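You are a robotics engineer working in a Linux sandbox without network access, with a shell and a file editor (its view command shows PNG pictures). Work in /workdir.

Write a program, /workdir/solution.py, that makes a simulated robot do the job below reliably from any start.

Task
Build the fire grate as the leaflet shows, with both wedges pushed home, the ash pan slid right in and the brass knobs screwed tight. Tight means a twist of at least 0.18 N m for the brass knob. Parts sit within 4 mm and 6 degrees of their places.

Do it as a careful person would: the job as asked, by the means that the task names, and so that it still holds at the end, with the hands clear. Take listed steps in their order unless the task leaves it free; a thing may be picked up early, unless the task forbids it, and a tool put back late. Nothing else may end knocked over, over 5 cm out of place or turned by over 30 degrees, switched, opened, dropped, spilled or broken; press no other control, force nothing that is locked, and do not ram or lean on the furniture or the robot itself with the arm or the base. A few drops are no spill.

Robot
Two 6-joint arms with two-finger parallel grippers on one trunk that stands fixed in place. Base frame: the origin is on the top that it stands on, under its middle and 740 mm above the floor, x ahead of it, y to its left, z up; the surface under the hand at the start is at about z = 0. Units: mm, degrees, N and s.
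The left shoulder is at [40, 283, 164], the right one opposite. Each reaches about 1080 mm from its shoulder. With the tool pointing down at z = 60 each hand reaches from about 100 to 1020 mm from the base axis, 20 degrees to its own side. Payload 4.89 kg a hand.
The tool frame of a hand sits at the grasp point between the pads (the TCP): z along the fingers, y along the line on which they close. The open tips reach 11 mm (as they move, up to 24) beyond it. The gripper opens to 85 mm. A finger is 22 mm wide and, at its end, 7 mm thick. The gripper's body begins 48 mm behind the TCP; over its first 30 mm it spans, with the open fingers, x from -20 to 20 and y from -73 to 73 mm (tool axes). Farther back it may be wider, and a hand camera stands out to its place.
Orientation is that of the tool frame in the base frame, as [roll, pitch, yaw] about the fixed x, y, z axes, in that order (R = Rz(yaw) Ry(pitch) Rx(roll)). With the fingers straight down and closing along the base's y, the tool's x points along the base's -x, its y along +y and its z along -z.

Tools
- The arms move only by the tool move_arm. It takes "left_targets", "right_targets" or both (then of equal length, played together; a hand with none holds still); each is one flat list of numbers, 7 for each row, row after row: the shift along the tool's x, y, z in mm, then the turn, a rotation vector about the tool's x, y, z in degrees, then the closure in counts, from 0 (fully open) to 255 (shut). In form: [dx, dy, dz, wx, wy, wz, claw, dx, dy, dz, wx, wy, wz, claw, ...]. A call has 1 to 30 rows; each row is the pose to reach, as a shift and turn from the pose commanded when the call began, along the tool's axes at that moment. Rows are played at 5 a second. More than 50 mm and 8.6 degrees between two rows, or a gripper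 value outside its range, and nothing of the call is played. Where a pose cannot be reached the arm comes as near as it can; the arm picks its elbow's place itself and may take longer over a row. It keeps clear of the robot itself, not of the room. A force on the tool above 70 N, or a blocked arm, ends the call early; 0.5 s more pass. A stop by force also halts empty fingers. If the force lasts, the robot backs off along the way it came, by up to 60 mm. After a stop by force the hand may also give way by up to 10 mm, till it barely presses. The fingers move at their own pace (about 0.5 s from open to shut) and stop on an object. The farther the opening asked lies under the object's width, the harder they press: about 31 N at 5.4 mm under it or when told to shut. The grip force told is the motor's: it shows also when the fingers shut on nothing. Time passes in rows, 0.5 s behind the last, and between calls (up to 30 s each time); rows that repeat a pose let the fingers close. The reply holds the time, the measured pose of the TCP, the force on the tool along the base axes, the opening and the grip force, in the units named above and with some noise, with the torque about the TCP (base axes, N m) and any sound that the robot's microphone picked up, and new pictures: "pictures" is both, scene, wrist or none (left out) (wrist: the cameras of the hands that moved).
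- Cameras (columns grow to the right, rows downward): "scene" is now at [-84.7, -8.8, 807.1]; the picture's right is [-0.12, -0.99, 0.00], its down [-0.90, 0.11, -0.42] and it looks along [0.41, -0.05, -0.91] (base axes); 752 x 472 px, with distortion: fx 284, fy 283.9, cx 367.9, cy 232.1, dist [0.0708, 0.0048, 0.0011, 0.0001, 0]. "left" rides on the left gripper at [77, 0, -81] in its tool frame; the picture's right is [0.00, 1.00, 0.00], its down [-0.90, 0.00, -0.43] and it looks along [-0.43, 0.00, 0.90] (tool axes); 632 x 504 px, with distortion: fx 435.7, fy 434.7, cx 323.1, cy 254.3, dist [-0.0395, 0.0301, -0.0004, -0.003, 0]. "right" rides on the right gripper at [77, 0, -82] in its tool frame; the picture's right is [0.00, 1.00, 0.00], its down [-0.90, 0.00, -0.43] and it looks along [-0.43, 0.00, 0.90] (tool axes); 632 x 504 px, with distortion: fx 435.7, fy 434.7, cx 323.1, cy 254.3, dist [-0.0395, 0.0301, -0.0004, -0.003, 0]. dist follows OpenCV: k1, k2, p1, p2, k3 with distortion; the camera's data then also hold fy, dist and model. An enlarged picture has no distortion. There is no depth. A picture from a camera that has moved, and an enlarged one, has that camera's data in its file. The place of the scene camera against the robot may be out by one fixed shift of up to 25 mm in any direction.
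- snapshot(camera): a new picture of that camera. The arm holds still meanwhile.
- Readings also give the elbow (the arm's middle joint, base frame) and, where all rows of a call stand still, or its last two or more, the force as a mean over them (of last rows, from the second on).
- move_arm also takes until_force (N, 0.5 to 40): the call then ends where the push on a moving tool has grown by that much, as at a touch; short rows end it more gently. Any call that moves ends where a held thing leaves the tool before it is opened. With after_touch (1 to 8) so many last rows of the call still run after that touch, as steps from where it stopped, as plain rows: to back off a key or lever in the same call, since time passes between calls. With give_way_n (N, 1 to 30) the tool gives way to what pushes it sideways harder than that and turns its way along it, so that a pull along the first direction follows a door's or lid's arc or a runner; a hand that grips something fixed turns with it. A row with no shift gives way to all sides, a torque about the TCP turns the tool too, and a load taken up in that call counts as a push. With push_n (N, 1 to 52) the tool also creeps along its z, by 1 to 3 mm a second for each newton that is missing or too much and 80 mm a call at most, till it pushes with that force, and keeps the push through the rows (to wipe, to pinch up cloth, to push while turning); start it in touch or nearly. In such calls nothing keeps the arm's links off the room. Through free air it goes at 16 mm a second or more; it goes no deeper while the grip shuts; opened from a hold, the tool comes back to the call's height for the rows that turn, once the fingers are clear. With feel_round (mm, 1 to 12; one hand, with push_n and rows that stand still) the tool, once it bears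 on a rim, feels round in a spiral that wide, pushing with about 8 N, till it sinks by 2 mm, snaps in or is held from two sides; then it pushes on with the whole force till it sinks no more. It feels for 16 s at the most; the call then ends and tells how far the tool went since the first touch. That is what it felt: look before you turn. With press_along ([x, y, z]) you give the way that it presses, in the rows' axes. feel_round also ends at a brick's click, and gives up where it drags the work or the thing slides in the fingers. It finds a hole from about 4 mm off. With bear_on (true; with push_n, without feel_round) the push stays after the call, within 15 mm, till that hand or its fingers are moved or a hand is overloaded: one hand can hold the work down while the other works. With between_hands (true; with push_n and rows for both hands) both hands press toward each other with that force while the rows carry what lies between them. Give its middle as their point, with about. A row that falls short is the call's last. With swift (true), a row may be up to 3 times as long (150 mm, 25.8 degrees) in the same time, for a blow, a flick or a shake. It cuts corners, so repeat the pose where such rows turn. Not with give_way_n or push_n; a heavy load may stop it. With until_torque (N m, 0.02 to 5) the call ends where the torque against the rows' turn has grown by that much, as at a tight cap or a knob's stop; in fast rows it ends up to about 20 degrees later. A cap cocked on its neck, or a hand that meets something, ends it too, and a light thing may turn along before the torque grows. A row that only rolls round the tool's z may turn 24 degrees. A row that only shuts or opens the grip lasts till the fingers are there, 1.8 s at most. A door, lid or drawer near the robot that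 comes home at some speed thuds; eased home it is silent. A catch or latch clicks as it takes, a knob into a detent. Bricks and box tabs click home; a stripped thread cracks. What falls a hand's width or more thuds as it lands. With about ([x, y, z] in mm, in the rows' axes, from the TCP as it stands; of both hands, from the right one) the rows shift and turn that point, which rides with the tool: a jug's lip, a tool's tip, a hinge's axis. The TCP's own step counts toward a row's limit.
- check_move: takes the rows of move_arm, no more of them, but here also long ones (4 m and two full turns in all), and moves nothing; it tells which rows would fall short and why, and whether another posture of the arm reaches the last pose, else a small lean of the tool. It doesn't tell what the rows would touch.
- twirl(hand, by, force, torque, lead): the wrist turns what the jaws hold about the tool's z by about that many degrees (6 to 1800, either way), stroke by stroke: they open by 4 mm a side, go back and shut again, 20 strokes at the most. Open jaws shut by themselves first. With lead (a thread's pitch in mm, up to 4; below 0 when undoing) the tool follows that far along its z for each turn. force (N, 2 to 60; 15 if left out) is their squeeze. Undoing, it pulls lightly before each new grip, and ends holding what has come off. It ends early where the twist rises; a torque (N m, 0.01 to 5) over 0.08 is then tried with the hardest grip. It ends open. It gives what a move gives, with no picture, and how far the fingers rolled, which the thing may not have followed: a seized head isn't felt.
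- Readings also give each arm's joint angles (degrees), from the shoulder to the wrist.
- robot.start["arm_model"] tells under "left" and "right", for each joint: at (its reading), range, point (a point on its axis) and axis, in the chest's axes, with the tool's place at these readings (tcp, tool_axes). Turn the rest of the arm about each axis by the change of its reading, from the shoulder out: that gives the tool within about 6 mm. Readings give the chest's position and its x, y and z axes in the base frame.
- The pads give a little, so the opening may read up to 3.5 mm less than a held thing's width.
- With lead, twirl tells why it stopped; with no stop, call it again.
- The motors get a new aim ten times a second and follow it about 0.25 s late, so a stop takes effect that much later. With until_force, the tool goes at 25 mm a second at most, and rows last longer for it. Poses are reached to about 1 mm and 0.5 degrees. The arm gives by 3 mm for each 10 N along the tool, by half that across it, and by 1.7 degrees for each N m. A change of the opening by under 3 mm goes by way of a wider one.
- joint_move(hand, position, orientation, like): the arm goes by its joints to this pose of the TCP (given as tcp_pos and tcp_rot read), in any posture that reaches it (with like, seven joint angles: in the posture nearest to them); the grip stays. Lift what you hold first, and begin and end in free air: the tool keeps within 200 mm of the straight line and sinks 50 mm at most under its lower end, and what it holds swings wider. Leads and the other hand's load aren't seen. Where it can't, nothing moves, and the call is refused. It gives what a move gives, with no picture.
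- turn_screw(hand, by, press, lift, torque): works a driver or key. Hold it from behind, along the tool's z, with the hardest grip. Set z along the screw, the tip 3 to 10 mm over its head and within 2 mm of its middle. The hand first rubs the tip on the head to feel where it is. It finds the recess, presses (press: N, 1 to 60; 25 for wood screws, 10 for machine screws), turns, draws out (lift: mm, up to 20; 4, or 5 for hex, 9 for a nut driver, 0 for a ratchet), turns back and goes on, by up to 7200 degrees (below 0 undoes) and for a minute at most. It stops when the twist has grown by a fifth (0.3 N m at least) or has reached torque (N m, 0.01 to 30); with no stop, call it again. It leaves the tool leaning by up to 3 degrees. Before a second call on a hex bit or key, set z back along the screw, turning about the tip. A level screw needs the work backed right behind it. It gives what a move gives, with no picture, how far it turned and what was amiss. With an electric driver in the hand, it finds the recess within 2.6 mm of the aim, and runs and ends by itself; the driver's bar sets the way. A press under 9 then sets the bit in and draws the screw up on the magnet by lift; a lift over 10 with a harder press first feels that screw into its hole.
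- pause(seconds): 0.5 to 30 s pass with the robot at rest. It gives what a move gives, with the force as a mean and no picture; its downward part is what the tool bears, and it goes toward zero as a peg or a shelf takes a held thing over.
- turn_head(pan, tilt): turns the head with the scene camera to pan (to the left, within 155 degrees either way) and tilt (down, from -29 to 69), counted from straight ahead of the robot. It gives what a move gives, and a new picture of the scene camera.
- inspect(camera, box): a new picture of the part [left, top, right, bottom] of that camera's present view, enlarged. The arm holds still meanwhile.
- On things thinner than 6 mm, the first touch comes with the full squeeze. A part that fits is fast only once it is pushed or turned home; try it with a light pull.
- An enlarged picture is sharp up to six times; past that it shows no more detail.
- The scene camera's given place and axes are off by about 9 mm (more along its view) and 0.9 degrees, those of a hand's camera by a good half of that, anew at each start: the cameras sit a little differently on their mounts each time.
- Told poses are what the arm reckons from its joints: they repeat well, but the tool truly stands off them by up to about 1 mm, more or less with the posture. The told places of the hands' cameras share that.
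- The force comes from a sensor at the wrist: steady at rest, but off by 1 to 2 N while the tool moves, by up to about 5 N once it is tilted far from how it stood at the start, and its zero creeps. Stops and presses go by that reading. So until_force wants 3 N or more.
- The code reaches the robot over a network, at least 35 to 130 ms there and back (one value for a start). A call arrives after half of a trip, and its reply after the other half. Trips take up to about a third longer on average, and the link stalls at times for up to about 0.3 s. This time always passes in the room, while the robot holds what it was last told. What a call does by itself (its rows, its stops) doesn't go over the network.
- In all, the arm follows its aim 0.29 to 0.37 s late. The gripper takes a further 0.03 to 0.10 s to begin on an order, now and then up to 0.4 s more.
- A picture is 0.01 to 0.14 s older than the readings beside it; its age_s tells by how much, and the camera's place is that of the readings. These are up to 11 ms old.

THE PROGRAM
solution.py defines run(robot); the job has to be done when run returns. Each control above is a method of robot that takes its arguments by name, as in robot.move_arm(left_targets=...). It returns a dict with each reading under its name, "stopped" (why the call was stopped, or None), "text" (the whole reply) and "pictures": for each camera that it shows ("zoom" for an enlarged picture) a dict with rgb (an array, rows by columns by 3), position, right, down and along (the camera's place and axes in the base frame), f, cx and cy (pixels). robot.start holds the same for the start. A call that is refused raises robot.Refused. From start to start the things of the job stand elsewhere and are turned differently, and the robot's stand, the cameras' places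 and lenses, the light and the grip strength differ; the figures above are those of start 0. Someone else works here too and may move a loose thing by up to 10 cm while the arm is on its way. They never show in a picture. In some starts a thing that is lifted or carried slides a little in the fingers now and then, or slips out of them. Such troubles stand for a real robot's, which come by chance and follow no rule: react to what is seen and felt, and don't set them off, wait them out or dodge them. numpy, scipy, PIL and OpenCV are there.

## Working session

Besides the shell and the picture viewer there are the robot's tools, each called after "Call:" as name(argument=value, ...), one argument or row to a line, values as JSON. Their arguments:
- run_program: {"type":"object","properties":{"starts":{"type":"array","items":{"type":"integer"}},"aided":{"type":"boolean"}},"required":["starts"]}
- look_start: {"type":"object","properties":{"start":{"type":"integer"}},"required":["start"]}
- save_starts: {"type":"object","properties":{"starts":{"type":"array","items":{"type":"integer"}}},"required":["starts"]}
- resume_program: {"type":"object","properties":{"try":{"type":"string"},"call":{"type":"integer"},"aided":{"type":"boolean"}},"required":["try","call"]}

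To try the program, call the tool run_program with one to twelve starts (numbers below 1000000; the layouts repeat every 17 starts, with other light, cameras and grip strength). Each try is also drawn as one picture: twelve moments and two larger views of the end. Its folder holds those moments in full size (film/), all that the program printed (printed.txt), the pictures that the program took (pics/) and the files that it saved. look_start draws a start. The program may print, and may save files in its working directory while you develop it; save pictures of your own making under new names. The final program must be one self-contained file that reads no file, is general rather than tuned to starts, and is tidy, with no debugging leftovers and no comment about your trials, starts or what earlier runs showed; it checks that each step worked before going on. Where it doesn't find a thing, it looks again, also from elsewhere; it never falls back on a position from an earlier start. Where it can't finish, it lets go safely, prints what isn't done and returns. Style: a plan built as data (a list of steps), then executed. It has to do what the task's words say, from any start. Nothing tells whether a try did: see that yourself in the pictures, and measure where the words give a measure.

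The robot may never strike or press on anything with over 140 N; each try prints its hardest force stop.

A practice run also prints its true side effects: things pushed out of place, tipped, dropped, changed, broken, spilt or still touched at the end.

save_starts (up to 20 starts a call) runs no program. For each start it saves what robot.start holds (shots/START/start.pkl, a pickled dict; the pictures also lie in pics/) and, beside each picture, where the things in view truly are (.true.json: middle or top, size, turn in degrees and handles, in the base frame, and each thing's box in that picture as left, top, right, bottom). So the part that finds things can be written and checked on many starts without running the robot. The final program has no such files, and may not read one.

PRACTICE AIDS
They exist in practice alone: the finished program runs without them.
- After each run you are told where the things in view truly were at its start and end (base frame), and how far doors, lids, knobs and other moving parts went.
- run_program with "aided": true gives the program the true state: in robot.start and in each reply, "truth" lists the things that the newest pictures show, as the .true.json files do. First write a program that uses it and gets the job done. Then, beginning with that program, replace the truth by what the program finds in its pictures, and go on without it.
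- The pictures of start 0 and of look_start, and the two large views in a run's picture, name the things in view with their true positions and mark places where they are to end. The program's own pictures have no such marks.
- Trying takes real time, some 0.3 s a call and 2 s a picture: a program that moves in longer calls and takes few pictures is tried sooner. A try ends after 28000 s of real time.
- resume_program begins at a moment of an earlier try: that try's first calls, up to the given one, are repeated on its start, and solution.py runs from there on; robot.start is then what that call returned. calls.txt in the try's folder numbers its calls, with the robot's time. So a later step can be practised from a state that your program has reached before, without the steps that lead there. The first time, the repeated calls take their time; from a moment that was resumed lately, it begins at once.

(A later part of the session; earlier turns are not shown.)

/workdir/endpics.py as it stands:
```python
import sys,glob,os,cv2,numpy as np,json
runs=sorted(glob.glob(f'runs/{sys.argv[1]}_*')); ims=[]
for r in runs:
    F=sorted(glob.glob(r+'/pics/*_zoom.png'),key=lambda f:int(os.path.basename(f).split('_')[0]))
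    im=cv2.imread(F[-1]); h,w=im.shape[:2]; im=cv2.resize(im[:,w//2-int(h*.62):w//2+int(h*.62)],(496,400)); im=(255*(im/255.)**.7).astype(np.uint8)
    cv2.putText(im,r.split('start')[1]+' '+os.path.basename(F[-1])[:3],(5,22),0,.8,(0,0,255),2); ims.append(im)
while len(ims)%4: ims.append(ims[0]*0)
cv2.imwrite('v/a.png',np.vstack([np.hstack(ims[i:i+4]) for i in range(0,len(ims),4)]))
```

Call:
run_program(
  starts=[143,144,145,146,147,148,149,150,151,152,153,154],
)

```text
start 143: the program ran to its end; ended at 1515 s after 607 calls; force stops 0; side effects: none; picture: runs/039_start143/film.png
truly, at the start (base frame, mm): grate frame middle [407.0, -47.0, 44.0], turned -96.0 degrees; grate bar middle [233.0, 395.0, 20.0], turned -179.0 degrees; grate bar middle [136.0, 44.0, 20.0], turned -123.0 degrees; grate bar middle [249.0, 331.0, 20.0], turned -20.0 degrees; grate bar middle [113.0, 215.0, 20.0], turned -146.0 degrees; grate bar middle [399.0, 470.0, 20.0], turned 17.0 degrees; grate bar middle [314.0, 150.0, 20.0], turned 0.0 degrees; grate bar middle [285.0, 122.0, 20.0], turned 0.0 degrees; flat keeper middle [310.0, -371.0, 4.0], turned -90.0 degrees; bright wedge middle [384.0, -237.0, 9.0], turned -32.0 degrees; front post middle [445.0, -406.0, 69.0], turned -90.0 degrees; bright wedge middle [438.0, -306.0, 9.0], turned -120.0 degrees; front post middle [445.0, -464.0, 69.0], turned -90.0 degrees; plain rail middle [247.0, -417.0, 6.0], turned -86.0 degrees; twisted rail middle [147.0, -228.0, 6.0], turned 74.0 degrees; arched fireback middle [515.0, -360.0, 54.0], turned -90.0 degrees
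truly, at the end (base frame, mm): grate frame middle [407.0, -47.0, 44.0], turned -96.0 degrees; grate bar middle [419.0, 14.0, 63.0], turned -6.0 degrees; grate bar middle [422.0, 44.0, 63.0], turned 174.0 degrees; grate bar middle [403.0, -140.0, 63.0], turned -6.0 degrees; grate bar middle [409.0, -79.0, 63.0], turned 174.0 degrees; grate bar middle [412.0, -47.0, 63.0], turned -6.0 degrees; grate bar middle [406.0, -110.0, 63.0], turned -6.0 degrees; grate bar middle [416.0, -17.0, 63.0], turned -6.0 degrees; flat keeper middle [413.0, -48.0, 62.0], turned -96.0 degrees; bright wedge middle [426.0, 75.0, 75.0], turned 84.0 degrees; front post middle [303.0, -159.0, 83.0], turned -100.0 degrees; bright wedge middle [400.0, -171.0, 75.0], turned -96.0 degrees; front post middle [328.0, 84.0, 83.0], turned -99.0 degrees; plain rail middle [316.0, -37.0, 86.0], turned -96.0 degrees; twisted rail middle [316.0, -37.0, 132.0], turned 84.0 degrees; arched fireback middle [505.0, -57.0, 86.0], turned -96.0 degrees
bar 1: 0.5 mm from its place
bar 7: 0.5 mm from its place
bar 2: 0.7 mm from its place
bar 6: 0.1 mm from its place
bar 3: 0.3 mm from its place
bar 5: 0.3 mm from its place
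bar 4: 0.4 mm from its place
keeper: 0.7 mm from its place
left wedge in: 1.4 mm from its place
left wedge home: 2.3 mm from its place
right wedge in: 2.6 mm from its place
right wedge home: 2.5 mm from its place
fireback: 0.7 mm from its place
ash pan in: 46.4 mm from its place
ash pan home: 0.9 mm from its place
left post: 0.3 mm from its place
right post: 0.4 mm from its place
plain rail: 1.1 mm from its place
twisted rail: 0.6 mm from its place
left knob in: 4.4 mm from its place
left knob home: 0.1 mm from its place
right knob in: 4.2 mm from its place
right knob home: 0.1 mm from its place
The grate is built.

start 144: the program ran to its end; ended at 1585 s after 619 calls; force stops 0; side effects: none; picture: runs/039_start144/film.png
truly, at the start (base frame, mm): grate frame middle [380.0, 52.0, 44.0], turned -84.0 degrees; grate bar middle [165.0, 548.0, 20.0], turned 154.0 degrees; grate bar middle [430.0, 532.0, 20.0], turned 177.0 degrees; grate bar middle [263.0, 273.0, 20.0], turned -13.0 degrees; grate bar middle [331.0, 381.0, 20.0], turned -7.0 degrees; grate bar middle [336.0, 449.0, 20.0], turned -3.0 degrees; grate bar middle [123.0, 167.0, 20.0], turned 47.0 degrees; grate bar middle [285.0, 222.0, 20.0], turned 0.0 degrees; flat keeper middle [299.0, -280.0, 4.0], turned -85.0 degrees; bright wedge middle [392.0, -158.0, 9.0], turned -65.0 degrees; front post middle [445.0, -306.0, 69.0], turned -90.0 degrees; bright wedge middle [380.0, -265.0, 9.0], turned 96.0 degrees; front post middle [445.0, -364.0, 69.0], turned -90.0 degrees; plain rail middle [158.0, -397.0, 6.0], turned -91.0 degrees; twisted rail middle [176.0, -83.0, 6.0], turned 104.0 degrees; arched fireback middle [515.0, -260.0, 54.0], turned -90.0 degrees
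truly, at the end (base frame, mm): grate frame middle [380.0, 52.0, 44.0], turned -84.0 degrees; grate bar middle [385.0, 53.0, 63.0], turned -175.0 degrees; grate bar middle [391.0, -9.0, 63.0], turned -175.0 degrees; grate bar middle [377.0, 146.0, 63.0], turned 6.0 degrees; grate bar middle [378.0, 115.0, 63.0], turned 5.0 degrees; grate bar middle [394.0, -39.0, 63.0], turned -175.0 degrees; grate bar middle [382.0, 84.0, 63.0], turned 6.0 degrees; grate bar middle [388.0, 22.0, 63.0], turned 5.0 degrees; flat keeper middle [385.0, 53.0, 62.0], turned -85.0 degrees; bright wedge middle [373.0, 176.0, 75.0], turned 95.0 degrees; front post middle [300.0, -78.0, 83.0], turned -87.0 degrees; bright wedge middle [397.0, -70.0, 75.0], turned -85.0 degrees; front post middle [277.0, 165.0, 83.0], turned 2.0 degrees; plain rail middle [289.0, 44.0, 86.0], turned 96.0 degrees; twisted rail middle [289.0, 43.0, 132.0], turned 95.0 degrees; arched fireback middle [477.0, 62.0, 86.0], turned -85.0 degrees
bar 1: 0.5 mm from its place
bar 7: 0.4 mm from its place
bar 2: 0.5 mm from its place
bar 6: 0.3 mm from its place
bar 3: 0.4 mm from its place
bar 5: 0.4 mm from its place
bar 4: 0.5 mm from its place
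Trouble: the keeper did not come up (stopped in row 10 (right hand): the held thing left the tool; the commanded pose is now the measured one)
keeper: 0.6 mm from its place
left wedge in: 2.0 mm from its place
left wedge home: 1.8 mm from its place
right wedge in: 2.7 mm from its place
right wedge home: 2.6 mm from its place
fireback: 0.5 mm from its place
ash pan in: 45.2 mm from its place
ash pan home: 0.9 mm from its place
left post: 0.4 mm from its place
right post: 0.6 mm from its place
plain rail: 0.3 mm from its place
twisted rail: 0.6 mm from its place
left knob in: 4.7 mm from its place
left knob home: 0.3 mm from its place
right knob in: 4.3 mm from its place
right knob home: 0.3 mm from its place
The grate is built.

start 145: the program ran to its end; ended at 1813 s after 714 calls; force stops 0; side effects: none; picture: runs/039_start145/film.png
truly, at the start (base frame, mm): grate frame middle [378.0, 42.0, 44.0], turned -90.0 degrees; grate bar middle [308.0, 417.0, 20.0], turned 56.0 degrees; grate bar middle [159.0, 244.0, 20.0], turned -83.0 degrees; grate bar middle [415.0, 373.0, 20.0], turned -110.0 degrees; grate bar middle [274.0, 319.0, 20.0], turned -3.0 degrees; grate bar middle [310.0, 255.0, 20.0], turned 4.0 degrees; grate bar middle [311.0, 212.0, 20.0], turned 8.0 degrees; flat keeper middle [303.0, -282.0, 4.0], turned -92.0 degrees; bright wedge middle [358.0, -211.0, 9.0], turned 86.0 degrees; front post middle [445.0, -306.0, 69.0], turned -90.0 degrees; bright wedge middle [373.0, -333.0, 9.0], turned 3.0 degrees; front post middle [445.0, -364.0, 69.0], turned -90.0 degrees; plain rail middle [101.0, -183.0, 6.0], turned 63.0 degrees; twisted rail middle [234.0, -96.0, 6.0], turned 94.0 degrees; arched fireback middle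 [515.0, -260.0, 54.0], turned -90.0 degrees; ash pan middle [592.0, 437.0, 14.0], turned 55.0 degrees
truly, at the end (base frame, mm): grate frame middle [378.0, 42.0, 44.0], turned -90.0 degrees; grate bar middle [383.0, 42.0, 63.0], turned 180.0 degrees; grate bar middle [384.0, 104.0, 63.0], turned 0.0 degrees; grate bar middle [383.0, 73.0, 63.0], turned 0.0 degrees; grate bar middle [383.0, -52.0, 63.0], turned 180.0 degrees; grate bar middle [382.0, -21.0, 63.0], turned 0.0 degrees; grate bar middle [384.0, 135.0, 63.0], turned 0.0 degrees; grate bar middle [383.0, 11.0, 63.0], turned 0.0 degrees; flat keeper middle [383.0, 42.0, 62.0], turned -90.0 degrees; bright wedge middle [384.0, 166.0, 75.0], turned 90.0 degrees; front post middle [286.0, -80.0, 83.0], turned -92.0 degrees; bright wedge middle [383.0, -82.0, 75.0], turned -90.0 degrees; front post middle [287.0, 164.0, 83.0], turned -4.0 degrees; plain rail middle [286.0, 42.0, 86.0], turned -90.0 degrees; twisted rail middle [287.0, 42.0, 132.0], turned 90.0 degrees; arched fireback middle [476.0, 42.0, 86.0], turned -90.0 degrees
bar 1: 0.7 mm from its place
bar 7: 0.4 mm from its place
Trouble: the left arm ended 229 mm short (stopped in row 8 (left hand): the held thing left the tool; the commanded pose is now the measured one)
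bar 2: 0.3 mm from its place
bar 6: 0.6 mm from its place
bar 3: 0.2 mm from its place
bar 5: 0.4 mm from its place
bar 4: 0.3 mm from its place
Trouble: the fingers met something on their way to the keeper
keeper: 0.2 mm from its place
left wedge in: 2.0 mm from its place
left wedge home: 2.1 mm from its place
right wedge in: 2.4 mm from its place
right wedge home: 2.4 mm from its place
fireback: 0.4 mm from its place
Trouble: the left arm ended 297 mm short (stopped in row 9 (left hand): the held thing left the tool; the commanded pose is now the measured one)
ash pan in: 46.9 mm from its place
ash pan home: 0.3 mm from its place
left post: 0.3 mm from its place
right post: 0.3 mm from its place
Trouble: the right arm ended 285 mm short (stopped in row 1 (right hand): the held thing left the tool; the commanded pose is now the measured one)
plain rail: 0.5 mm from its place
twisted rail: 0.6 mm from its place
left knob in: 4.6 mm from its place
left knob home: 0.2 mm from its place
right knob in: 4.6 mm from its place
right knob home: 0.8 mm from its place
The grate is built.

start 146: the program ran to its end; ended at 1394 s after 560 calls; force stops 0; side effects: none; picture: runs/039_start146/film.png
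truly, at the start (base frame, mm): grate frame middle [400.0, 72.0, 44.0], turned -91.0 degrees; grate bar middle [311.0, 527.0, 20.0], turned 135.0 degrees; grate bar middle [292.0, 419.0, 20.0], turned -11.0 degrees; grate bar middle [492.0, 233.0, 20.0], turned 179.0 degrees; grate bar middle [237.0, 245.0, 20.0], turned -97.0 degrees; grate bar middle [425.0, 389.0, 20.0], turned 88.0 degrees; grate bar middle [138.0, 16.0, 20.0], turned 167.0 degrees; grate bar middle [114.0, 252.0, 20.0], turned 54.0 degrees; flat keeper middle [390.0, -375.0, 4.0], turned 86.0 degrees; bright wedge middle [467.0, -178.0, 9.0], turned -125.0 degrees; front post middle [445.0, -306.0, 69.0], turned -90.0 degrees; bright wedge middle [218.0, -265.0, 9.0], turned 96.0 degrees; front post middle [445.0, -364.0, 69.0], turned -90.0 degrees; plain rail middle [295.0, -270.0, 6.0], turned -91.0 degrees; twisted rail middle [153.0, -169.0, 6.0], turned -78.0 degrees; arched fireback middle [515.0, -260.0, 54.0], turned -90.0 degrees
truly, at the end (base frame, mm): grate frame middle [400.0, 72.0, 44.0], turned -91.0 degrees; grate bar middle [404.0, -22.0, 63.0], turned -1.0 degrees; grate bar middle [406.0, 134.0, 63.0], turned -1.0 degrees; grate bar middle [405.0, 40.0, 63.0], turned 179.0 degrees; grate bar middle [405.0, 9.0, 63.0], turned 179.0 degrees; grate bar middle [407.0, 165.0, 63.0], turned -1.0 degrees; grate bar middle [405.0, 103.0, 63.0], turned 179.0 degrees; grate bar middle [404.0, 71.0, 63.0], turned 179.0 degrees; flat keeper middle [406.0, 72.0, 62.0], turned 89.0 degrees; bright wedge middle [403.0, -52.0, 75.0], turned -90.0 degrees; front post middle [307.0, -49.0, 83.0], turned -94.0 degrees; bright wedge middle [406.0, 195.0, 75.0], turned 89.0 degrees;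 front post middle [309.0, 195.0, 83.0], turned -4.0 degrees; plain rail middle [308.0, 72.0, 86.0], turned -91.0 degrees; twisted rail middle [308.0, 72.0, 132.0], turned -91.0 degrees; arched fireback middle [498.0, 71.0, 86.0], turned -91.0 degrees
bar 1: 0.7 mm from its place
bar 7: 0.3 mm from its place
bar 2: 0.0 mm from its place
bar 6: 0.4 mm from its place
bar 3: 0.5 mm from its place
bar 5: 0.3 mm from its place
bar 4: 0.5 mm from its place
keeper: 1.1 mm from its place
left wedge in: 2.2 mm from its place
left wedge home: 2.2 mm from its place
right wedge in: 2.5 mm from its place
right wedge home: 2.4 mm from its place
fireback: 0.3 mm from its place
ash pan in: 48.1 mm from its place
ash pan home: 0.9 mm from its place
left post: 0.3 mm from its place
right post: 0.2 mm from its place
plain rail: 0.2 mm from its place
twisted rail: 0.6 mm from its place
left knob in: 4.4 mm from its place
left knob home: 0.3 mm from its place
right knob in: 4.4 mm from its place
right knob home: 0.1 mm from its place
The grate is built.

start 147: the program ran to its end; ended at 1505 s after 614 calls; force stops 0; side effects: none; picture: runs/039_start147/film.png
truly, at the start (base frame, mm): grate frame middle [370.0, -50.0, 44.0], turned -90.0 degrees; grate bar middle [298.0, 253.0, 20.0], turned 175.0 degrees; grate bar middle [380.0, 478.0, 20.0], turned 20.0 degrees; grate bar middle [301.0, 293.0, 20.0], turned 1.0 degrees; grate bar middle [144.0, 41.0, 20.0], turned -60.0 degrees; grate bar middle [287.0, 158.0, 20.0], turned 0.0 degrees; grate bar middle [228.0, 366.0, 20.0], turned 23.0 degrees; grate bar middle [225.0, 43.0, 20.0], turned -96.0 degrees; flat keeper middle [306.0, -374.0, 4.0], turned -89.0 degrees; bright wedge middle [389.0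, -219.0, 9.0], turned -156.0 degrees; front post middle [445.0, -406.0, 69.0], turned -90.0 degrees; bright wedge middle [390.0, -379.0, 9.0], turned -95.0 degrees; front post middle [445.0, -464.0, 69.0], turned -90.0 degrees; plain rail middle [260.0, -370.0, 6.0], turned -90.0 degrees; twisted rail middle [178.0, -389.0, 6.0], turned -103.0 degrees; arched fireback middle [515.0, -360.0, 54.0], turned -90.0 degrees
truly, at the end (base frame, mm): grate frame middle [370.0, -50.0, 44.0], turned -90.0 degrees; grate bar middle [376.0, -143.0, 63.0], turned -180.0 degrees; grate bar middle [375.0, -49.0, 63.0], turned 0.0 degrees; grate bar middle [375.0, 44.0, 63.0], turned 0.0 degrees; grate bar middle [375.0, -18.0, 63.0], turned 0.0 degrees; grate bar middle [376.0, 13.0, 63.0], turned 0.0 degrees; grate bar middle [376.0, -81.0, 63.0], turned 0.0 degrees; grate bar middle [376.0, -112.0, 63.0], turned -180.0 degrees; flat keeper middle [376.0, -49.0, 62.0], turned -90.0 degrees; bright wedge middle [375.0, 74.0, 75.0], turned 90.0 degrees; front post middle [278.0, 72.0, 83.0], turned -3.0 degrees; bright wedge middle [375.0, -173.0, 75.0], turned -90.0 degrees; front post middle [278.0, -172.0, 83.0], turned -93.0 degrees; plain rail middle [278.0, -49.0, 86.0], turned -90.0 degrees; twisted rail middle [279.0, -50.0, 132.0], turned 90.0 degrees; arched fireback middle [469.0, -50.0, 86.0], turned -90.0 degrees
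bar 1: 0.3 mm from its place
bar 7: 0.5 mm from its place
bar 2: 0.8 mm from its place
bar 6: 0.3 mm from its place
bar 3: 0.1 mm from its place
bar 5: 0.4 mm from its place
bar 4: 0.3 mm from its place
keeper: 0.9 mm from its place
left wedge in: 1.9 mm from its place
left wedge home: 1.8 mm from its place
Trouble: the fingers closed to 0.0 mm on the wedge
right wedge in: 2.2 mm from its place
right wedge home: 2.2 mm from its place
fireback: 0.7 mm from its place
ash pan in: 47.3 mm from its place
ash pan home: 0.8 mm from its place
left post: 0.3 mm from its place
right post: 0.3 mm from its place
plain rail: 0.3 mm from its place
twisted rail: 0.9 mm from its place
left knob in: 4.1 mm from its place
left knob home: 0.5 mm from its place
right knob in: 4.9 mm from its place
right knob home: 0.5 mm from its place
The grate is built.

start 148: the program ran to its end; ended at 1388 s after 568 calls; force stops 0; side effects: none; picture: runs/039_start148/film.png
truly, at the start (base frame, mm): grate frame middle [367.0, 32.0, 44.0], turned -89.0 degrees; grate bar middle [313.0, 434.0, 20.0], turned -178.0 degrees; grate bar middle [307.0, 400.0, 20.0], turned 1.0 degrees; grate bar middle [190.0, 132.0, 20.0], turned 82.0 degrees; grate bar middle [186.0, 322.0, 20.0], turned 94.0 degrees; grate bar middle [302.0, 353.0, 20.0], turned 10.0 degrees; grate bar middle [316.0, 274.0, 20.0], turned 22.0 degrees; flat keeper middle [307.0, -273.0, 4.0], turned -88.0 degrees; bright wedge middle [373.0, -179.0, 9.0], turned 136.0 degrees; front post middle [445.0, -306.0, 69.0], turned -90.0 degrees; bright wedge middle [395.0, -273.0, 9.0], turned -87.0 degrees; front post middle [445.0, -364.0, 69.0], turned -90.0 degrees; plain rail middle [254.0, -273.0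, 6.0], turned -90.0 degrees; twisted rail middle [132.0, -179.0, 6.0], turned -65.0 degrees; arched fireback middle [515.0, -260.0, 54.0], turned -90.0 degrees; ash pan middle [547.0, 353.0, 14.0], turned 34.0 degrees
truly, at the end (base frame, mm): grate frame middle [367.0, 32.0, 44.0], turned -89.0 degrees; grate bar middle [372.0, 64.0, 63.0], turned -179.0 degrees; grate bar middle [373.0, -30.0, 63.0], turned 1.0 degrees; grate bar middle [372.0, 1.0, 63.0], turned 1.0 degrees; grate bar middle [371.0, 95.0, 63.0], turned -179.0 degrees; grate bar middle [372.0, 32.0, 63.0], turned -179.0 degrees; grate bar middle [373.0, -61.0, 63.0], turned 1.0 degrees; grate bar middle [371.0, 126.0, 63.0], turned 1.0 degrees; flat keeper middle [372.0, 32.0, 62.0], turned -89.0 degrees; bright wedge middle [371.0, 155.0, 75.0], turned 91.0 degrees; front post middle [277.0, -91.0, 83.0], turned -93.0 degrees; bright wedge middle [373.0, -91.0, 75.0], turned -89.0 degrees; front post middle [274.0, 153.0, 83.0], turned -3.0 degrees; plain rail middle [275.0, 31.0, 86.0], turned 91.0 degrees; twisted rail middle [275.0, 31.0, 132.0], turned -89.0 degrees; arched fireback middle [464.0, 34.0, 86.0], turned -89.0 degrees
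bar 1: 0.3 mm from its place
bar 7: 0.2 mm from its place
bar 2: 0.3 mm from its place
bar 6: 0.0 mm from its place
bar 3: 0.4 mm from its place
bar 5: 0.4 mm from its place
bar 4: 0.5 mm from its place
keeper: 0.2 mm from its place
left wedge in: 2.7 mm from its place
left wedge home: 2.6 mm from its place
right wedge in: 2.8 mm from its place
right wedge home: 2.6 mm from its place
fireback: 0.8 mm from its place
ash pan in: 46.9 mm from its place
ash pan home: 1.0 mm from its place
left post: 0.2 mm from its place
right post: 0.3 mm from its place
plain rail: 0.5 mm from its place
twisted rail: 0.6 mm from its place
left knob in: 4.3 mm from its place
left knob home: 0.3 mm from its place
right knob in: 4.0 mm from its place
right knob home: 0.1 mm from its place
The grate is built.

start 149: the program ran to its end; ended at 1525 s after 625 calls; force stops 0; side effects: none; picture: runs/039_start149/film.png
truly, at the start (base frame, mm): grate frame middle [334.0, 83.0, 44.0], turned 89.0 degrees; grate bar middle [157.0, 180.0, 20.0], turned -122.0 degrees; grate bar middle [282.0, 408.0, 20.0], turned -6.0 degrees; grate bar middle [332.0, 508.0, 20.0], turned -51.0 degrees; grate bar middle [286.0, 342.0, 20.0], turned -1.0 degrees; grate bar middle [265.0, 291.0, 20.0], turned -4.0 degrees; grate bar middle [509.0, 147.0, 20.0], turned -103.0 degrees; grate bar middle [129.0, -6.0, 20.0], turned 91.0 degrees; flat keeper middle [307.0, -265.0, 4.0], turned -89.0 degrees; bright wedge middle [380.0, -150.0, 9.0], turned -107.0 degrees; front post middle [445.0, -306.0, 69.0], turned -90.0 degrees; bright wedge middle [386.0, -313.0, 9.0], turned -104.0 degrees; front post middle [445.0, -364.0, 69.0], turned -90.0 degrees; plain rail middle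 [257.0, -262.0, 6.0], turned -88.0 degrees; twisted rail middle [135.0, -222.0, 6.0], turned 119.0 degrees; arched fireback middle [515.0, -260.0, 54.0], turned -90.0 degrees
truly, at the end (base frame, mm): grate frame middle [334.0, 83.0, 44.0], turned 89.0 degrees; grate bar middle [330.0, 176.0, 63.0], turned 179.0 degrees; grate bar middle [328.0, 51.0, 63.0], turned -1.0 degrees; grate bar middle [327.0, -10.0, 63.0], turned 179.0 degrees; grate bar middle [329.0, 145.0, 63.0], turned -1.0 degrees; grate bar middle [329.0, 114.0, 63.0], turned -1.0 degrees; grate bar middle [328.0, 20.0, 63.0], turned 179.0 degrees; grate bar middle [328.0, 83.0, 63.0], turned 179.0 degrees; flat keeper middle [329.0, 82.0, 62.0], turned -91.0 degrees; bright wedge middle [327.0, -40.0, 75.0], turned -91.0 degrees; front post middle [427.0, 203.0, 83.0], turned -95.0 degrees; bright wedge middle [331.0, 207.0, 75.0], turned 89.0 degrees; front post middle [424.0, -41.0, 83.0], turned -94.0 degrees; plain rail middle [425.0, 81.0, 86.0], turned -91.0 degrees; twisted rail middle [425.0, 82.0, 132.0], turned 89.0 degrees; arched fireback middle [235.0, 84.0, 86.0], turned 89.0 degrees
bar 1: 0.4 mm from its place
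bar 7: 0.2 mm from its place
bar 2: 0.5 mm from its place
bar 6: 0.2 mm from its place
bar 3: 0.5 mm from its place
bar 5: 0.1 mm from its place
bar 4: 0.4 mm from its place
keeper: 0.4 mm from its place
left wedge in: 2.7 mm from its place
left wedge home: 2.5 mm from its place
right wedge in: 2.1 mm from its place
right wedge home: 2.1 mm from its place
fireback: 0.3 mm from its place
ash pan in: 46.9 mm from its place
ash pan home: 1.2 mm from its place
left post: 0.3 mm from its place
right post: 0.1 mm from its place
plain rail: 0.5 mm from its place
twisted rail: 1.2 mm from its place
left knob in: 4.7 mm from its place
left knob home: 0.2 mm from its place
right knob in: 4.3 mm from its place
right knob home: 0.1 mm from its place
The grate is built.

start 150: the program ran to its end; ended at 1356 s after 555 calls; force stops 0; side effects: none; picture: runs/039_start150/film.png
truly, at the start (base frame, mm): grate frame middle [418.0, 50.0, 44.0], turned -87.0 degrees; grate bar middle [303.0, 547.0, 20.0], turned -166.0 degrees; grate bar middle [359.0, 469.0, 20.0], turned 21.0 degrees; grate bar middle [271.0, 326.0, 20.0], turned 86.0 degrees; grate bar middle [364.0, 292.0, 20.0], turned 84.0 degrees; grate bar middle [208.0, 283.0, 20.0], turned -104.0 degrees; grate bar middle [127.0, 203.0, 20.0], turned 71.0 degrees; grate bar middle [173.0, 36.0, 20.0], turned 152.0 degrees; flat keeper middle [459.0, -447.0, 4.0], turned 179.0 degrees; bright wedge middle [434.0, -188.0, 9.0], turned -2.0 degrees; front post middle [445.0, -306.0, 69.0], turned -90.0 degrees; bright wedge middle [371.0, -298.0, 9.0], turned -89.0 degrees; front post middle [445.0, -364.0, 69.0], turned -90.0 degrees; plain rail middle [253.0, -283.0, 6.0], turned -90.0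 degrees; twisted rail middle [153.0, -167.0, 6.0], turned 93.0 degrees; arched fireback middle [515.0, -260.0, 54.0], turned -90.0 degrees
truly, at the end (base frame, mm): grate frame middle [418.0, 50.0, 44.0], turned -87.0 degrees; grate bar middle [428.0, -43.0, 63.0], turned 3.0 degrees; grate bar middle [417.0, 143.0, 63.0], turned 3.0 degrees; grate bar middle [425.0, 19.0, 63.0], turned 3.0 degrees; grate bar middle [419.0, 112.0, 63.0], turned 3.0 degrees; grate bar middle [423.0, 50.0, 63.0], turned 3.0 degrees; grate bar middle [421.0, 81.0, 63.0], turned -177.0 degrees; grate bar middle [426.0, -12.0, 63.0], turned -177.0 degrees; flat keeper middle [423.0, 50.0, 62.0], turned -87.0 degrees; bright wedge middle [416.0, 173.0, 75.0], turned 93.0 degrees; front post middle [333.0, -77.0, 83.0], turned -90.0 degrees; bright wedge middle [430.0, -73.0, 75.0], turned -87.0 degrees; front post middle [319.0, 166.0, 83.0], turned -1.0 degrees; plain rail middle [326.0, 45.0, 86.0], turned -87.0 degrees; twisted rail middle [326.0, 45.0, 132.0], turned 93.0 degrees; arched fireback middle [515.0, 55.0, 86.0], turned -87.0 degrees
bar 1: 0.4 mm from its place
bar 7: 0.2 mm from its place
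bar 2: 0.5 mm from its place
bar 6: 0.4 mm from its place
bar 3: 0.4 mm from its place
bar 5: 0.2 mm from its place
bar 4: 0.1 mm from its place
keeper: 0.5 mm from its place
left wedge in: 2.4 mm from its place
left wedge home: 2.3 mm from its place
right wedge in: 2.4 mm from its place
right wedge home: 2.4 mm from its place
fireback: 0.2 mm from its place
ash pan in: 46.9 mm from its place
ash pan home: 1.1 mm from its place
left post: 0.4 mm from its place
right post: 0.2 mm from its place
plain rail: 0.3 mm from its place
twisted rail: 0.9 mm from its place
left knob in: 4.5 mm from its place
left knob home: 0.1 mm from its place
right knob in: 4.4 mm from its place
right knob home: 0.1 mm from its place
The grate is built.

start 151: the program ran to its end; ended at 1390 s after 571 calls; force stops 0; side effects: none; picture: runs/039_start151/film.png
truly, at the start (base frame, mm): grate frame middle [406.0, 46.0, 44.0], turned -87.0 degrees; grate bar middle [381.0, 526.0, 20.0], turned -87.0 degrees; grate bar middle [410.0, 319.0, 20.0], turned 86.0 degrees; grate bar middle [248.0, 430.0, 20.0], turned -4.0 degrees; grate bar middle [221.0, 348.0, 20.0], turned 20.0 degrees; grate bar middle [245.0, 165.0, 20.0], turned -101.0 degrees; grate bar middle [239.0, -37.0, 20.0], turned 87.0 degrees; grate bar middle [126.0, 51.0, 20.0], turned -65.0 degrees; flat keeper middle [307.0, -257.0, 4.0], turned -101.0 degrees; bright wedge middle [381.0, -165.0, 9.0], turned -85.0 degrees; front post middle [445.0, -306.0, 69.0], turned -90.0 degrees; bright wedge middle [389.0, -287.0, 9.0], turned 137.0 degrees; front post middle [445.0, -364.0, 69.0], turned -90.0 degrees; plain rail middle [81.0, -212.0, 6.0], turned -124.0 degrees; twisted rail middle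 [227.0, -292.0, 6.0], turned -91.0 degrees; arched fireback middle [515.0, -260.0, 54.0], turned -90.0 degrees
truly, at the end (base frame, mm): grate frame middle [406.0, 46.0, 44.0], turned -87.0 degrees; grate bar middle [407.0, 140.0, 63.0], turned -177.0 degrees; grate bar middle [408.0, 109.0, 63.0], turned 3.0 degrees; grate bar middle [410.0, 78.0, 63.0], turned 2.0 degrees; grate bar middle [412.0, 15.0, 63.0], turned 3.0 degrees; grate bar middle [415.0, -16.0, 63.0], turned -177.0 degrees; grate bar middle [416.0, -47.0, 63.0], turned -177.0 degrees; grate bar middle [411.0, 46.0, 63.0], turned 3.0 degrees; flat keeper middle [411.0, 46.0, 62.0], turned -87.0 degrees; bright wedge middle [418.0, -77.0, 75.0], turned -88.0 degrees; front post middle [320.0, -80.0, 83.0], turned -91.0 degrees; bright wedge middle [405.0, 170.0, 75.0], turned 93.0 degrees; front post middle [309.0, 164.0, 83.0], turned -1.0 degrees; plain rail middle [314.0, 42.0, 86.0], turned 93.0 degrees; twisted rail middle [314.0, 41.0, 132.0], turned -87.0 degrees; arched fireback middle [504.0, 51.0, 86.0], turned -87.0 degrees
bar 1: 0.3 mm from its place
bar 7: 0.5 mm from its place
bar 2: 0.1 mm from its place
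bar 6: 0.5 mm from its place
bar 3: 0.4 mm from its place
bar 5: 0.3 mm from its place
bar 4: 0.5 mm from its place
keeper: 0.2 mm from its place
left wedge in: 1.5 mm from its place
left wedge home: 2.4 mm from its place
right wedge in: 1.9 mm from its place
right wedge home: 2.0 mm from its place
fireback: 0.4 mm from its place
ash pan in: 48.8 mm from its place
ash pan home: 0.6 mm from its place
left post: 0.5 mm from its place
right post: 0.6 mm from its place
plain rail: 0.2 mm from its place
twisted rail: 0.5 mm from its place
left knob in: 4.2 mm from its place
left knob home: 0.4 mm from its place
right knob in: 4.4 mm from its place
right knob home: 0.3 mm from its place
The grate is built.

start 152: the program ran to its end; ended at 1444 s after 595 calls; force stops 0; side effects: none; picture: runs/039_start152/film.png
truly, at the start (base frame, mm): grate frame middle [399.0, 68.0, 44.0], turned -93.0 degrees; grate bar middle [280.0, 290.0, 20.0], turned -14.0 degrees; grate bar middle [291.0, 490.0, 20.0], turned 12.0 degrees; grate bar middle [259.0, 412.0, 20.0], turned -15.0 degrees; grate bar middle [275.0, 353.0, 20.0], turned 8.0 degrees; grate bar middle [311.0, 563.0, 20.0], turned -165.0 degrees; grate bar middle [131.0, 57.0, 20.0], turned -7.0 degrees; grate bar middle [177.0, 154.0, 20.0], turned -154.0 degrees; flat keeper middle [266.0, -275.0, 4.0], turned -86.0 degrees; bright wedge middle [366.0, -184.0, 9.0], turned -117.0 degrees; front post middle [445.0, -306.0, 69.0], turned -90.0 degrees; bright wedge middle [351.0, -303.0, 9.0], turned 151.0 degrees; front post middle [445.0, -364.0, 69.0], turned -90.0 degrees; plain rail middle [46.0, -193.0, 6.0], turned 106.0 degrees; twisted rail middle [183.0, -217.0, 6.0], turned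 -105.0 degrees; arched fireback middle [515.0, -260.0, 54.0], turned -90.0 degrees
truly, at the end (base frame, mm): grate frame middle [399.0, 68.0, 44.0], turned -93.0 degrees; grate bar middle [399.0, -25.0, 63.0], turned 177.0 degrees; grate bar middle [405.0, 99.0, 63.0], turned -3.0 degrees; grate bar middle [402.0, 37.0, 63.0], turned -3.0 degrees; grate bar middle [401.0, 6.0, 63.0], turned -3.0 degrees; grate bar middle [407.0, 130.0, 63.0], turned -3.0 degrees; grate bar middle [404.0, 68.0, 63.0], turned -3.0 degrees; grate bar middle [409.0, 161.0, 63.0], turned 177.0 degrees; flat keeper middle [404.0, 67.0, 62.0], turned -93.0 degrees; bright wedge middle [397.0, -55.0, 75.0], turned -93.0 degrees; front post middle [300.0, -48.0, 83.0], turned -96.0 degrees; bright wedge middle [410.0, 192.0, 75.0], turned 87.0 degrees; front post middle [314.0, 195.0, 83.0], turned -7.0 degrees; plain rail middle [307.0, 73.0, 86.0], turned -93.0 degrees; twisted rail middle [307.0, 72.0, 132.0], turned -93.0 degrees; arched fireback middle [497.0, 63.0, 86.0], turned -93.0 degrees
bar 1: 0.1 mm from its place
bar 7: 0.1 mm from its place
bar 2: 0.4 mm from its place
bar 6: 0.2 mm from its place
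bar 3: 0.4 mm from its place
bar 5: 0.4 mm from its place
bar 4: 0.4 mm from its place
keeper: 0.4 mm from its place
left wedge in: 1.8 mm from its place
left wedge home: 1.9 mm from its place
right wedge in: 2.5 mm from its place
right wedge home: 2.5 mm from its place
fireback: 0.2 mm from its place
ash pan in: 47.3 mm from its place
Trouble: the pan stopped short
ash pan home: 0.7 mm from its place
left post: 0.6 mm from its place
right post: 0.5 mm from its place
plain rail: 0.7 mm from its place
twisted rail: 0.6 mm from its place
left knob in: 4.5 mm from its place
left knob home: 0.3 mm from its place
right knob in: 4.5 mm from its place
right knob home: 0.2 mm from its place
The grate is built.

start 153: the program ran to its end; ended at 1464 s after 605 calls; force stops 0; side effects: none; picture: runs/039_start153/film.png
truly, at the start (base frame, mm): grate frame middle [371.0, 14.0, 44.0], turned 89.0 degrees; grate bar middle [270.0, 440.0, 20.0], turned -8.0 degrees; grate bar middle [49.0, 177.0, 20.0], turned -97.0 degrees; grate bar middle [418.0, 313.0, 20.0], turned 84.0 degrees; grate bar middle [233.0, 321.0, 20.0], turned 7.0 degrees; grate bar middle [252.0, 275.0, 20.0], turned 5.0 degrees; grate bar middle [294.0, 207.0, 20.0], turned 2.0 degrees; grate bar middle [285.0, 172.0, 20.0], turned 0.0 degrees; flat keeper middle [318.0, -391.0, 4.0], turned 99.0 degrees; bright wedge middle [486.0, -166.0, 9.0], turned -20.0 degrees; front post middle [445.0, -356.0, 69.0], turned -90.0 degrees; bright wedge middle [389.0, -322.0, 9.0], turned -78.0 degrees; front post middle [445.0, -414.0, 69.0], turned -90.0 degrees; plain rail middle [173.0, -18.0, 6.0], turned -91.0 degrees; twisted rail middle [132.0, -250.0, 6.0], turned 14.0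 degrees; arched fireback middle [515.0, -310.0, 54.0], turned -90.0 degrees
truly, at the end (base frame, mm): grate frame middle [371.0, 14.0, 44.0], turned 89.0 degrees; grate bar middle [368.0, 76.0, 63.0], turned 179.0 degrees; grate bar middle [366.0, 14.0, 63.0], turned -2.0 degrees; grate bar middle [364.0, -79.0, 63.0], turned -1.0 degrees; grate bar middle [365.0, -17.0, 63.0], turned -1.0 degrees; grate bar middle [365.0, -48.0, 63.0], turned -1.0 degrees; grate bar middle [369.0, 107.0, 63.0], turned -1.0 degrees; grate bar middle [367.0, 45.0, 63.0], turned -1.0 degrees; flat keeper middle [366.0, 14.0, 62.0], turned 89.0 degrees; bright wedge middle [368.0, 137.0, 75.0], turned 89.0 degrees; front post middle [466.0, 134.0, 83.0], turned -95.0 degrees; bright wedge middle [363.0, -110.0, 75.0], turned -92.0 degrees; front post middle [460.0, -110.0, 83.0], turned -95.0 degrees; plain rail middle [463.0, 12.0, 86.0], turned -91.0 degrees; twisted rail middle [462.0, 12.0, 132.0], turned 88.0 degrees; arched fireback middle [273.0, 17.0, 86.0], turned 89.0 degrees
bar 1: 0.2 mm from its place
bar 7: 0.5 mm from its place
bar 2: 0.2 mm from its place
bar 6: 0.6 mm from its place
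bar 3: 0.4 mm from its place
bar 5: 0.2 mm from its place
bar 4: 0.2 mm from its place
keeper: 0.4 mm from its place
Trouble: the fingers closed to 0.0 mm on the wedge
left wedge in: 2.3 mm from its place
left wedge home: 2.3 mm from its place
right wedge in: 2.7 mm from its place
right wedge home: 2.5 mm from its place
fireback: 0.3 mm from its place
ash pan in: 46.6 mm from its place
ash pan home: 0.9 mm from its place
left post: 0.2 mm from its place
right post: 0.4 mm from its place
plain rail: 0.8 mm from its place
twisted rail: 0.7 mm from its place
left knob in: 4.2 mm from its place
left knob home: 0.4 mm from its place
right knob in: 4.1 mm from its place
right knob home: 0.3 mm from its place
The grate is built.

start 154: the program ran to its end; ended at 1534 s after 600 calls; force stops 0; side effects: none; picture: runs/039_start154/film.png
truly, at the start (base frame, mm): grate frame middle [354.0, 19.0, 44.0], turned -101.0 degrees; grate bar middle [251.0, 471.0, 20.0], turned 163.0 degrees; grate bar middle [261.0, 396.0, 20.0], turned -7.0 degrees; grate bar middle [232.0, 329.0, 20.0], turned 3.0 degrees; grate bar middle [134.0, 288.0, 20.0], turned -3.0 degrees; grate bar middle [200.0, 252.0, 20.0], turned -3.0 degrees; grate bar middle [154.0, 204.0, 20.0], turned -3.0 degrees; grate bar middle [146.0, 30.0, 20.0], turned 124.0 degrees; flat keeper middle [265.0, -320.0, 4.0], turned -90.0 degrees; bright wedge middle [317.0, -221.0, 9.0], turned 125.0 degrees; front post middle [395.0, -356.0, 69.0], turned -90.0 degrees; bright wedge middle [336.0, -316.0, 9.0], turned 124.0 degrees; front post middle [395.0, -414.0, 69.0], turned -90.0 degrees; plain rail middle [205.0, -315.0, 6.0], turned 92.0 degrees; twisted rail middle [105.0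, -226.0, 6.0], turned -107.0 degrees; arched fireback middle [465.0, -310.0, 54.0], turned -90.0 degrees
truly, at the end (base frame, mm): grate frame middle [354.0, 19.0, 44.0], turned -101.0 degrees; grate bar middle [348.0, -43.0, 63.0], turned 169.0 degrees; grate bar middle [370.0, 80.0, 63.0], turned -11.0 degrees; grate bar middle [376.0, 110.0, 63.0], turned -11.0 degrees; grate bar middle [359.0, 18.0, 63.0], turned -10.0 degrees; grate bar middle [365.0, 49.0, 63.0], turned -11.0 degrees; grate bar middle [342.0, -74.0, 63.0], turned -11.0 degrees; grate bar middle [353.0, -13.0, 63.0], turned 169.0 degrees; flat keeper middle [359.0, 18.0, 62.0], turned -101.0 degrees; bright wedge middle [336.0, -104.0, 75.0], turned -101.0 degrees; front post middle [241.0, -84.0, 83.0], turned -105.0 degrees; bright wedge middle [382.0, 140.0, 75.0], turned 79.0 degrees; front post middle [286.0, 156.0, 83.0], turned -14.0 degrees; plain rail middle [264.0, 36.0, 86.0], turned -101.0 degrees; twisted rail middle [264.0, 37.0, 132.0], turned -101.0 degrees; arched fireback middle [450.0, 1.0, 86.0], turned -101.0 degrees
bar 1: 0.2 mm from its place
bar 7: 0.2 mm from its place
bar 2: 0.5 mm from its place
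bar 6: 0.4 mm from its place
bar 3: 0.3 mm from its place
bar 5: 0.1 mm from its place
bar 4: 0.3 mm from its place
keeper: 0.2 mm from its place
left wedge in: 2.9 mm from its place
left wedge home: 2.2 mm from its place
right wedge in: 1.9 mm from its place
right wedge home: 1.9 mm from its place
fireback: 0.3 mm from its place
ash pan in: 48.3 mm from its place
ash pan home: 1.3 mm from its place
left post: 0.5 mm from its place
right post: 0.2 mm from its place
plain rail: 0.5 mm from its place
twisted rail: 0.8 mm from its place
left knob in: 4.3 mm from its place
left knob home: 0.5 mm from its place
right knob in: 4.3 mm from its place
right knob home: 0.1 mm from its place
The grate is built.
```

```bash
cd /workdir && python3 endpics.py 039; cat pl.py seq.py cl.py
```

```text
"""Finds the reviews in a clean run: prints picture numbers of the leaflet zooms."""
import sys,glob,os,json
for r in sys.argv[1:]:
    F=sorted(glob.glob(f'runs/{r}/pics/*.png'),key=lambda f:int(os.path.basename(f).split('_')[0])); N=[os.path.basename(f)[:-4].split('_') for f in F]
    print(r,[N[i][0] for i in range(len(N)-5) if N[i][1]=='zoom' and all(n[1]!='zoom' for n in N[i+1:i+5])])
import sys,glob,os,cv2,numpy as np
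r,lo,hi=sys.argv[1],int(sys.argv[2]),int(sys.argv[3]); num=lambda f:int(os.path.basename(f).split('_')[0])
F=[f for f in sorted(glob.glob(f'runs/{r}/pics/*.png'),key=num) if lo<=num(f)<=hi][:16]; ims=[]
for f in F:
    im=cv2.resize(cv2.imread(f),(400,300)); im=(255*(im/255.)**.7).astype(np.uint8); cv2.putText(im,os.path.basename(f)[:-4],(5,22),0,.7,(0,0,255),2); ims.append(im)
while len(ims)%4: ims.append(ims[0]*0)
cv2.imwrite('v/a.png',np.vstack([np.hstack(ims[i:i+4]) for i in range(0,len(ims),4)]))
import sys,glob,os
run,p,k=sys.argv[1],int(sys.argv[2]),int(sys.argv[3])
ns=sorted(int(os.path.basename(f).split('_')[0]) for f in glob.glob(f'/workdir/runs/{run}/pics/*.png'))[3:]
A=[l.split() for l in open(f'/workdir/runs/{run}/calls.txt')]; C=[a for a in A if a[-1] in ('snapshot','inspect')]; i=A.index(C[ns.index(p)])
print(*['%s:%s%.1f'%(b[0],b[-1][0],float(b[1])-float(a[1])) for a,b in zip(A[i-1:i+k],A[i:i+k])])
```

View /workdir/v/a.png

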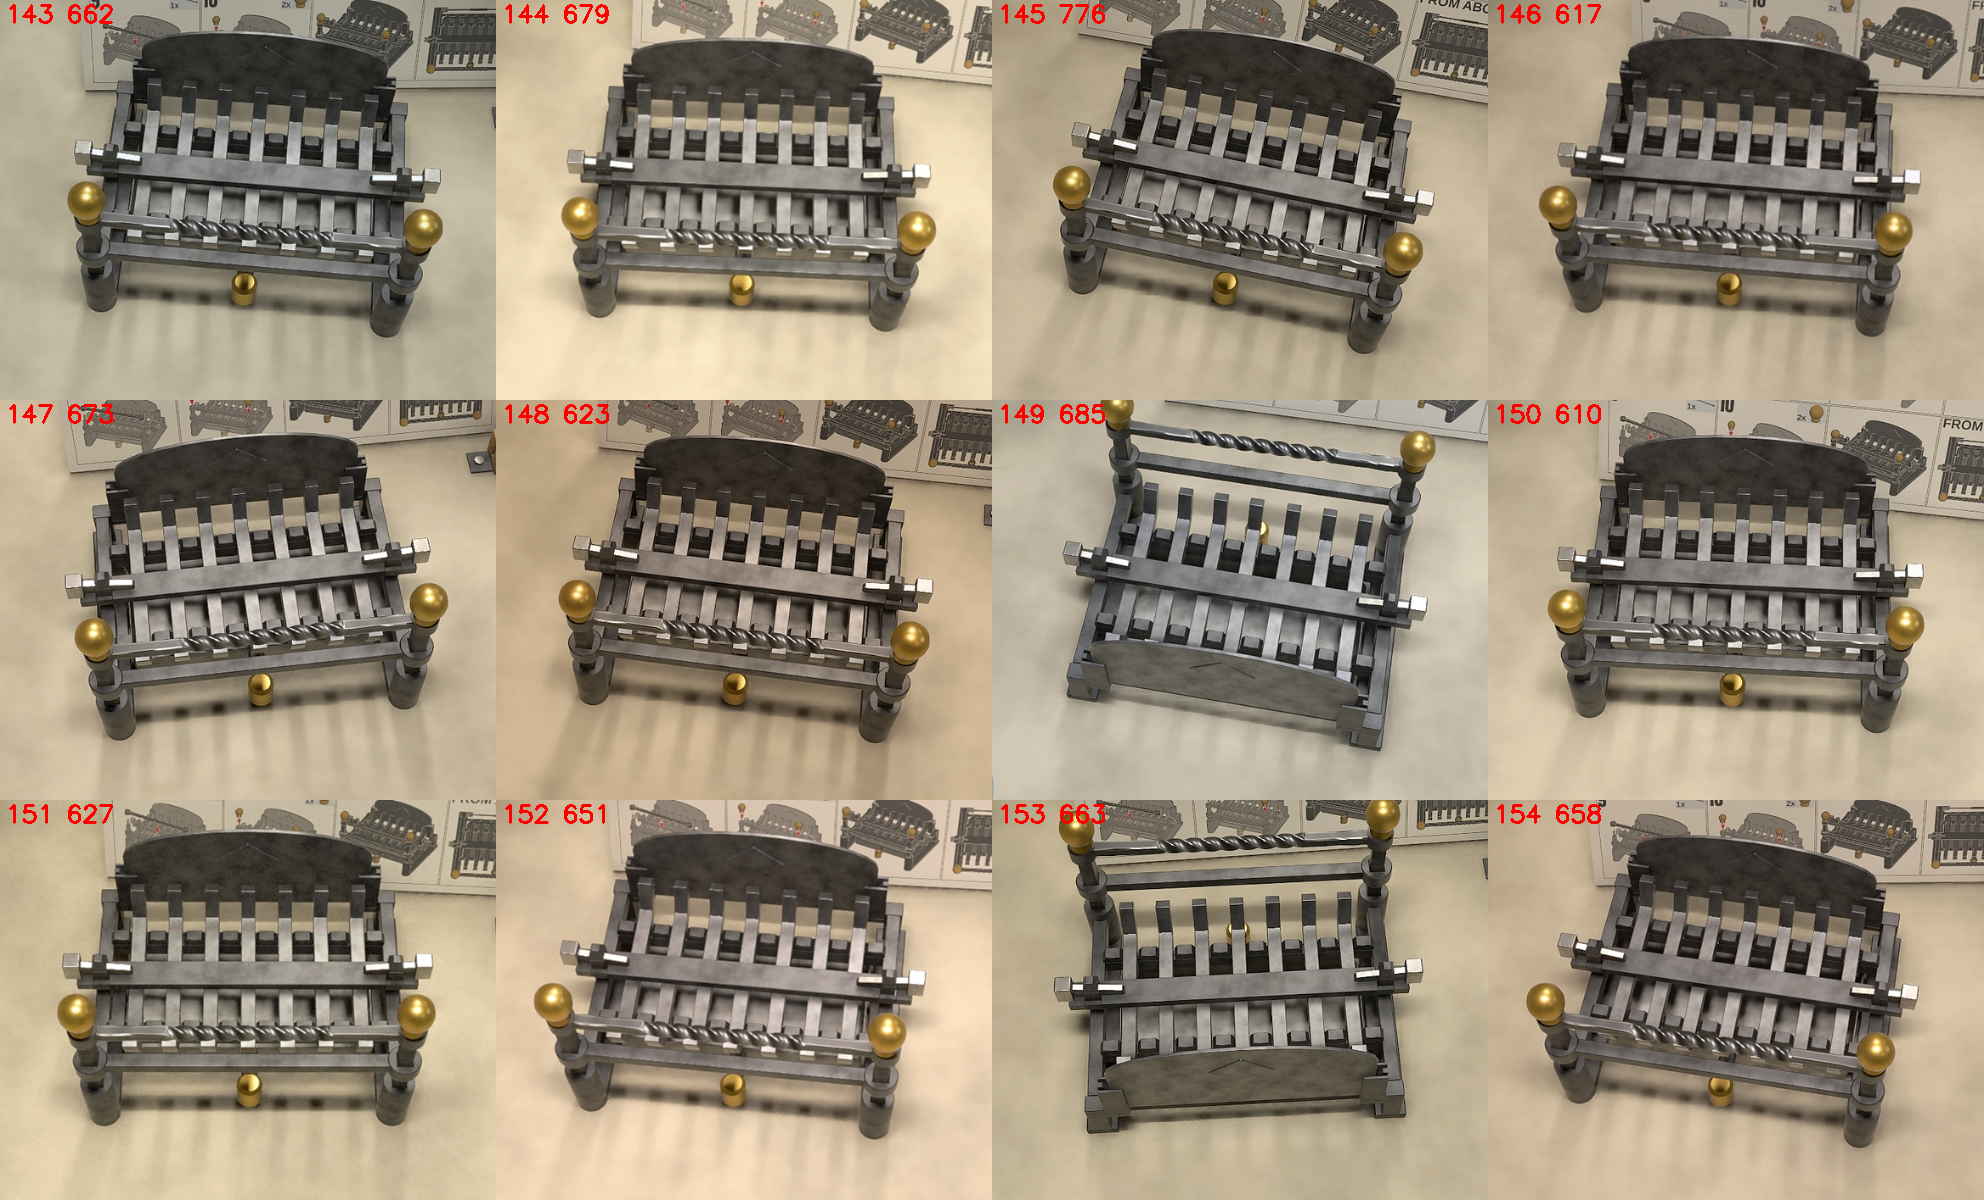

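```bash
cd /workdir && python3 pl.py 039_start144 039_start145 039_start147 039_start152 039_start153; cat seq2.py; ls runs/039_start152 | head -20
```

```text
039_start144 ['003', '035', '256', '505', '666']
039_start145 ['003', '036', '131', '282', '437', '477', '603', '763']
039_start147 ['004', '036', '317', '511', '660']
039_start152 ['003', '035', '417', '636']
039_start153 ['003', '035', '274', '648']
import sys,glob,os,cv2,numpy as np
num=lambda f:int(os.path.basename(f).split('_')[0]); rows=[]
for a in sys.argv[1:]:
    r,n,k=a.split(':'); F=sorted(glob.glob(f'runs/{r}/pics/*.png'),key=num); i=[num(f) for f in F].index(int(n))-int(k); ims=[]
    for f in F[i:i+4]:
        im=cv2.resize(cv2.imread(f),(480,360)); im=(255*(im/255.)**.7).astype(np.uint8); cv2.putText(im,r[-3:]+' '+os.path.basename(f)[:-4],(5,22),0,.7,(0,0,255),2); ims.append(im)
    rows.append(np.hstack(ims))
cv2.imwrite('v/a.png',np.vstack(rows))
calls.txt
film
film.png
pics
printed.txt
solution.py
```

```bash
cd /workdir && python3 seq2.py 039_start152:417:3 039_start152:417:-5 039_start147:317:1 039_start153:274:1
```

```text
(no output)
```

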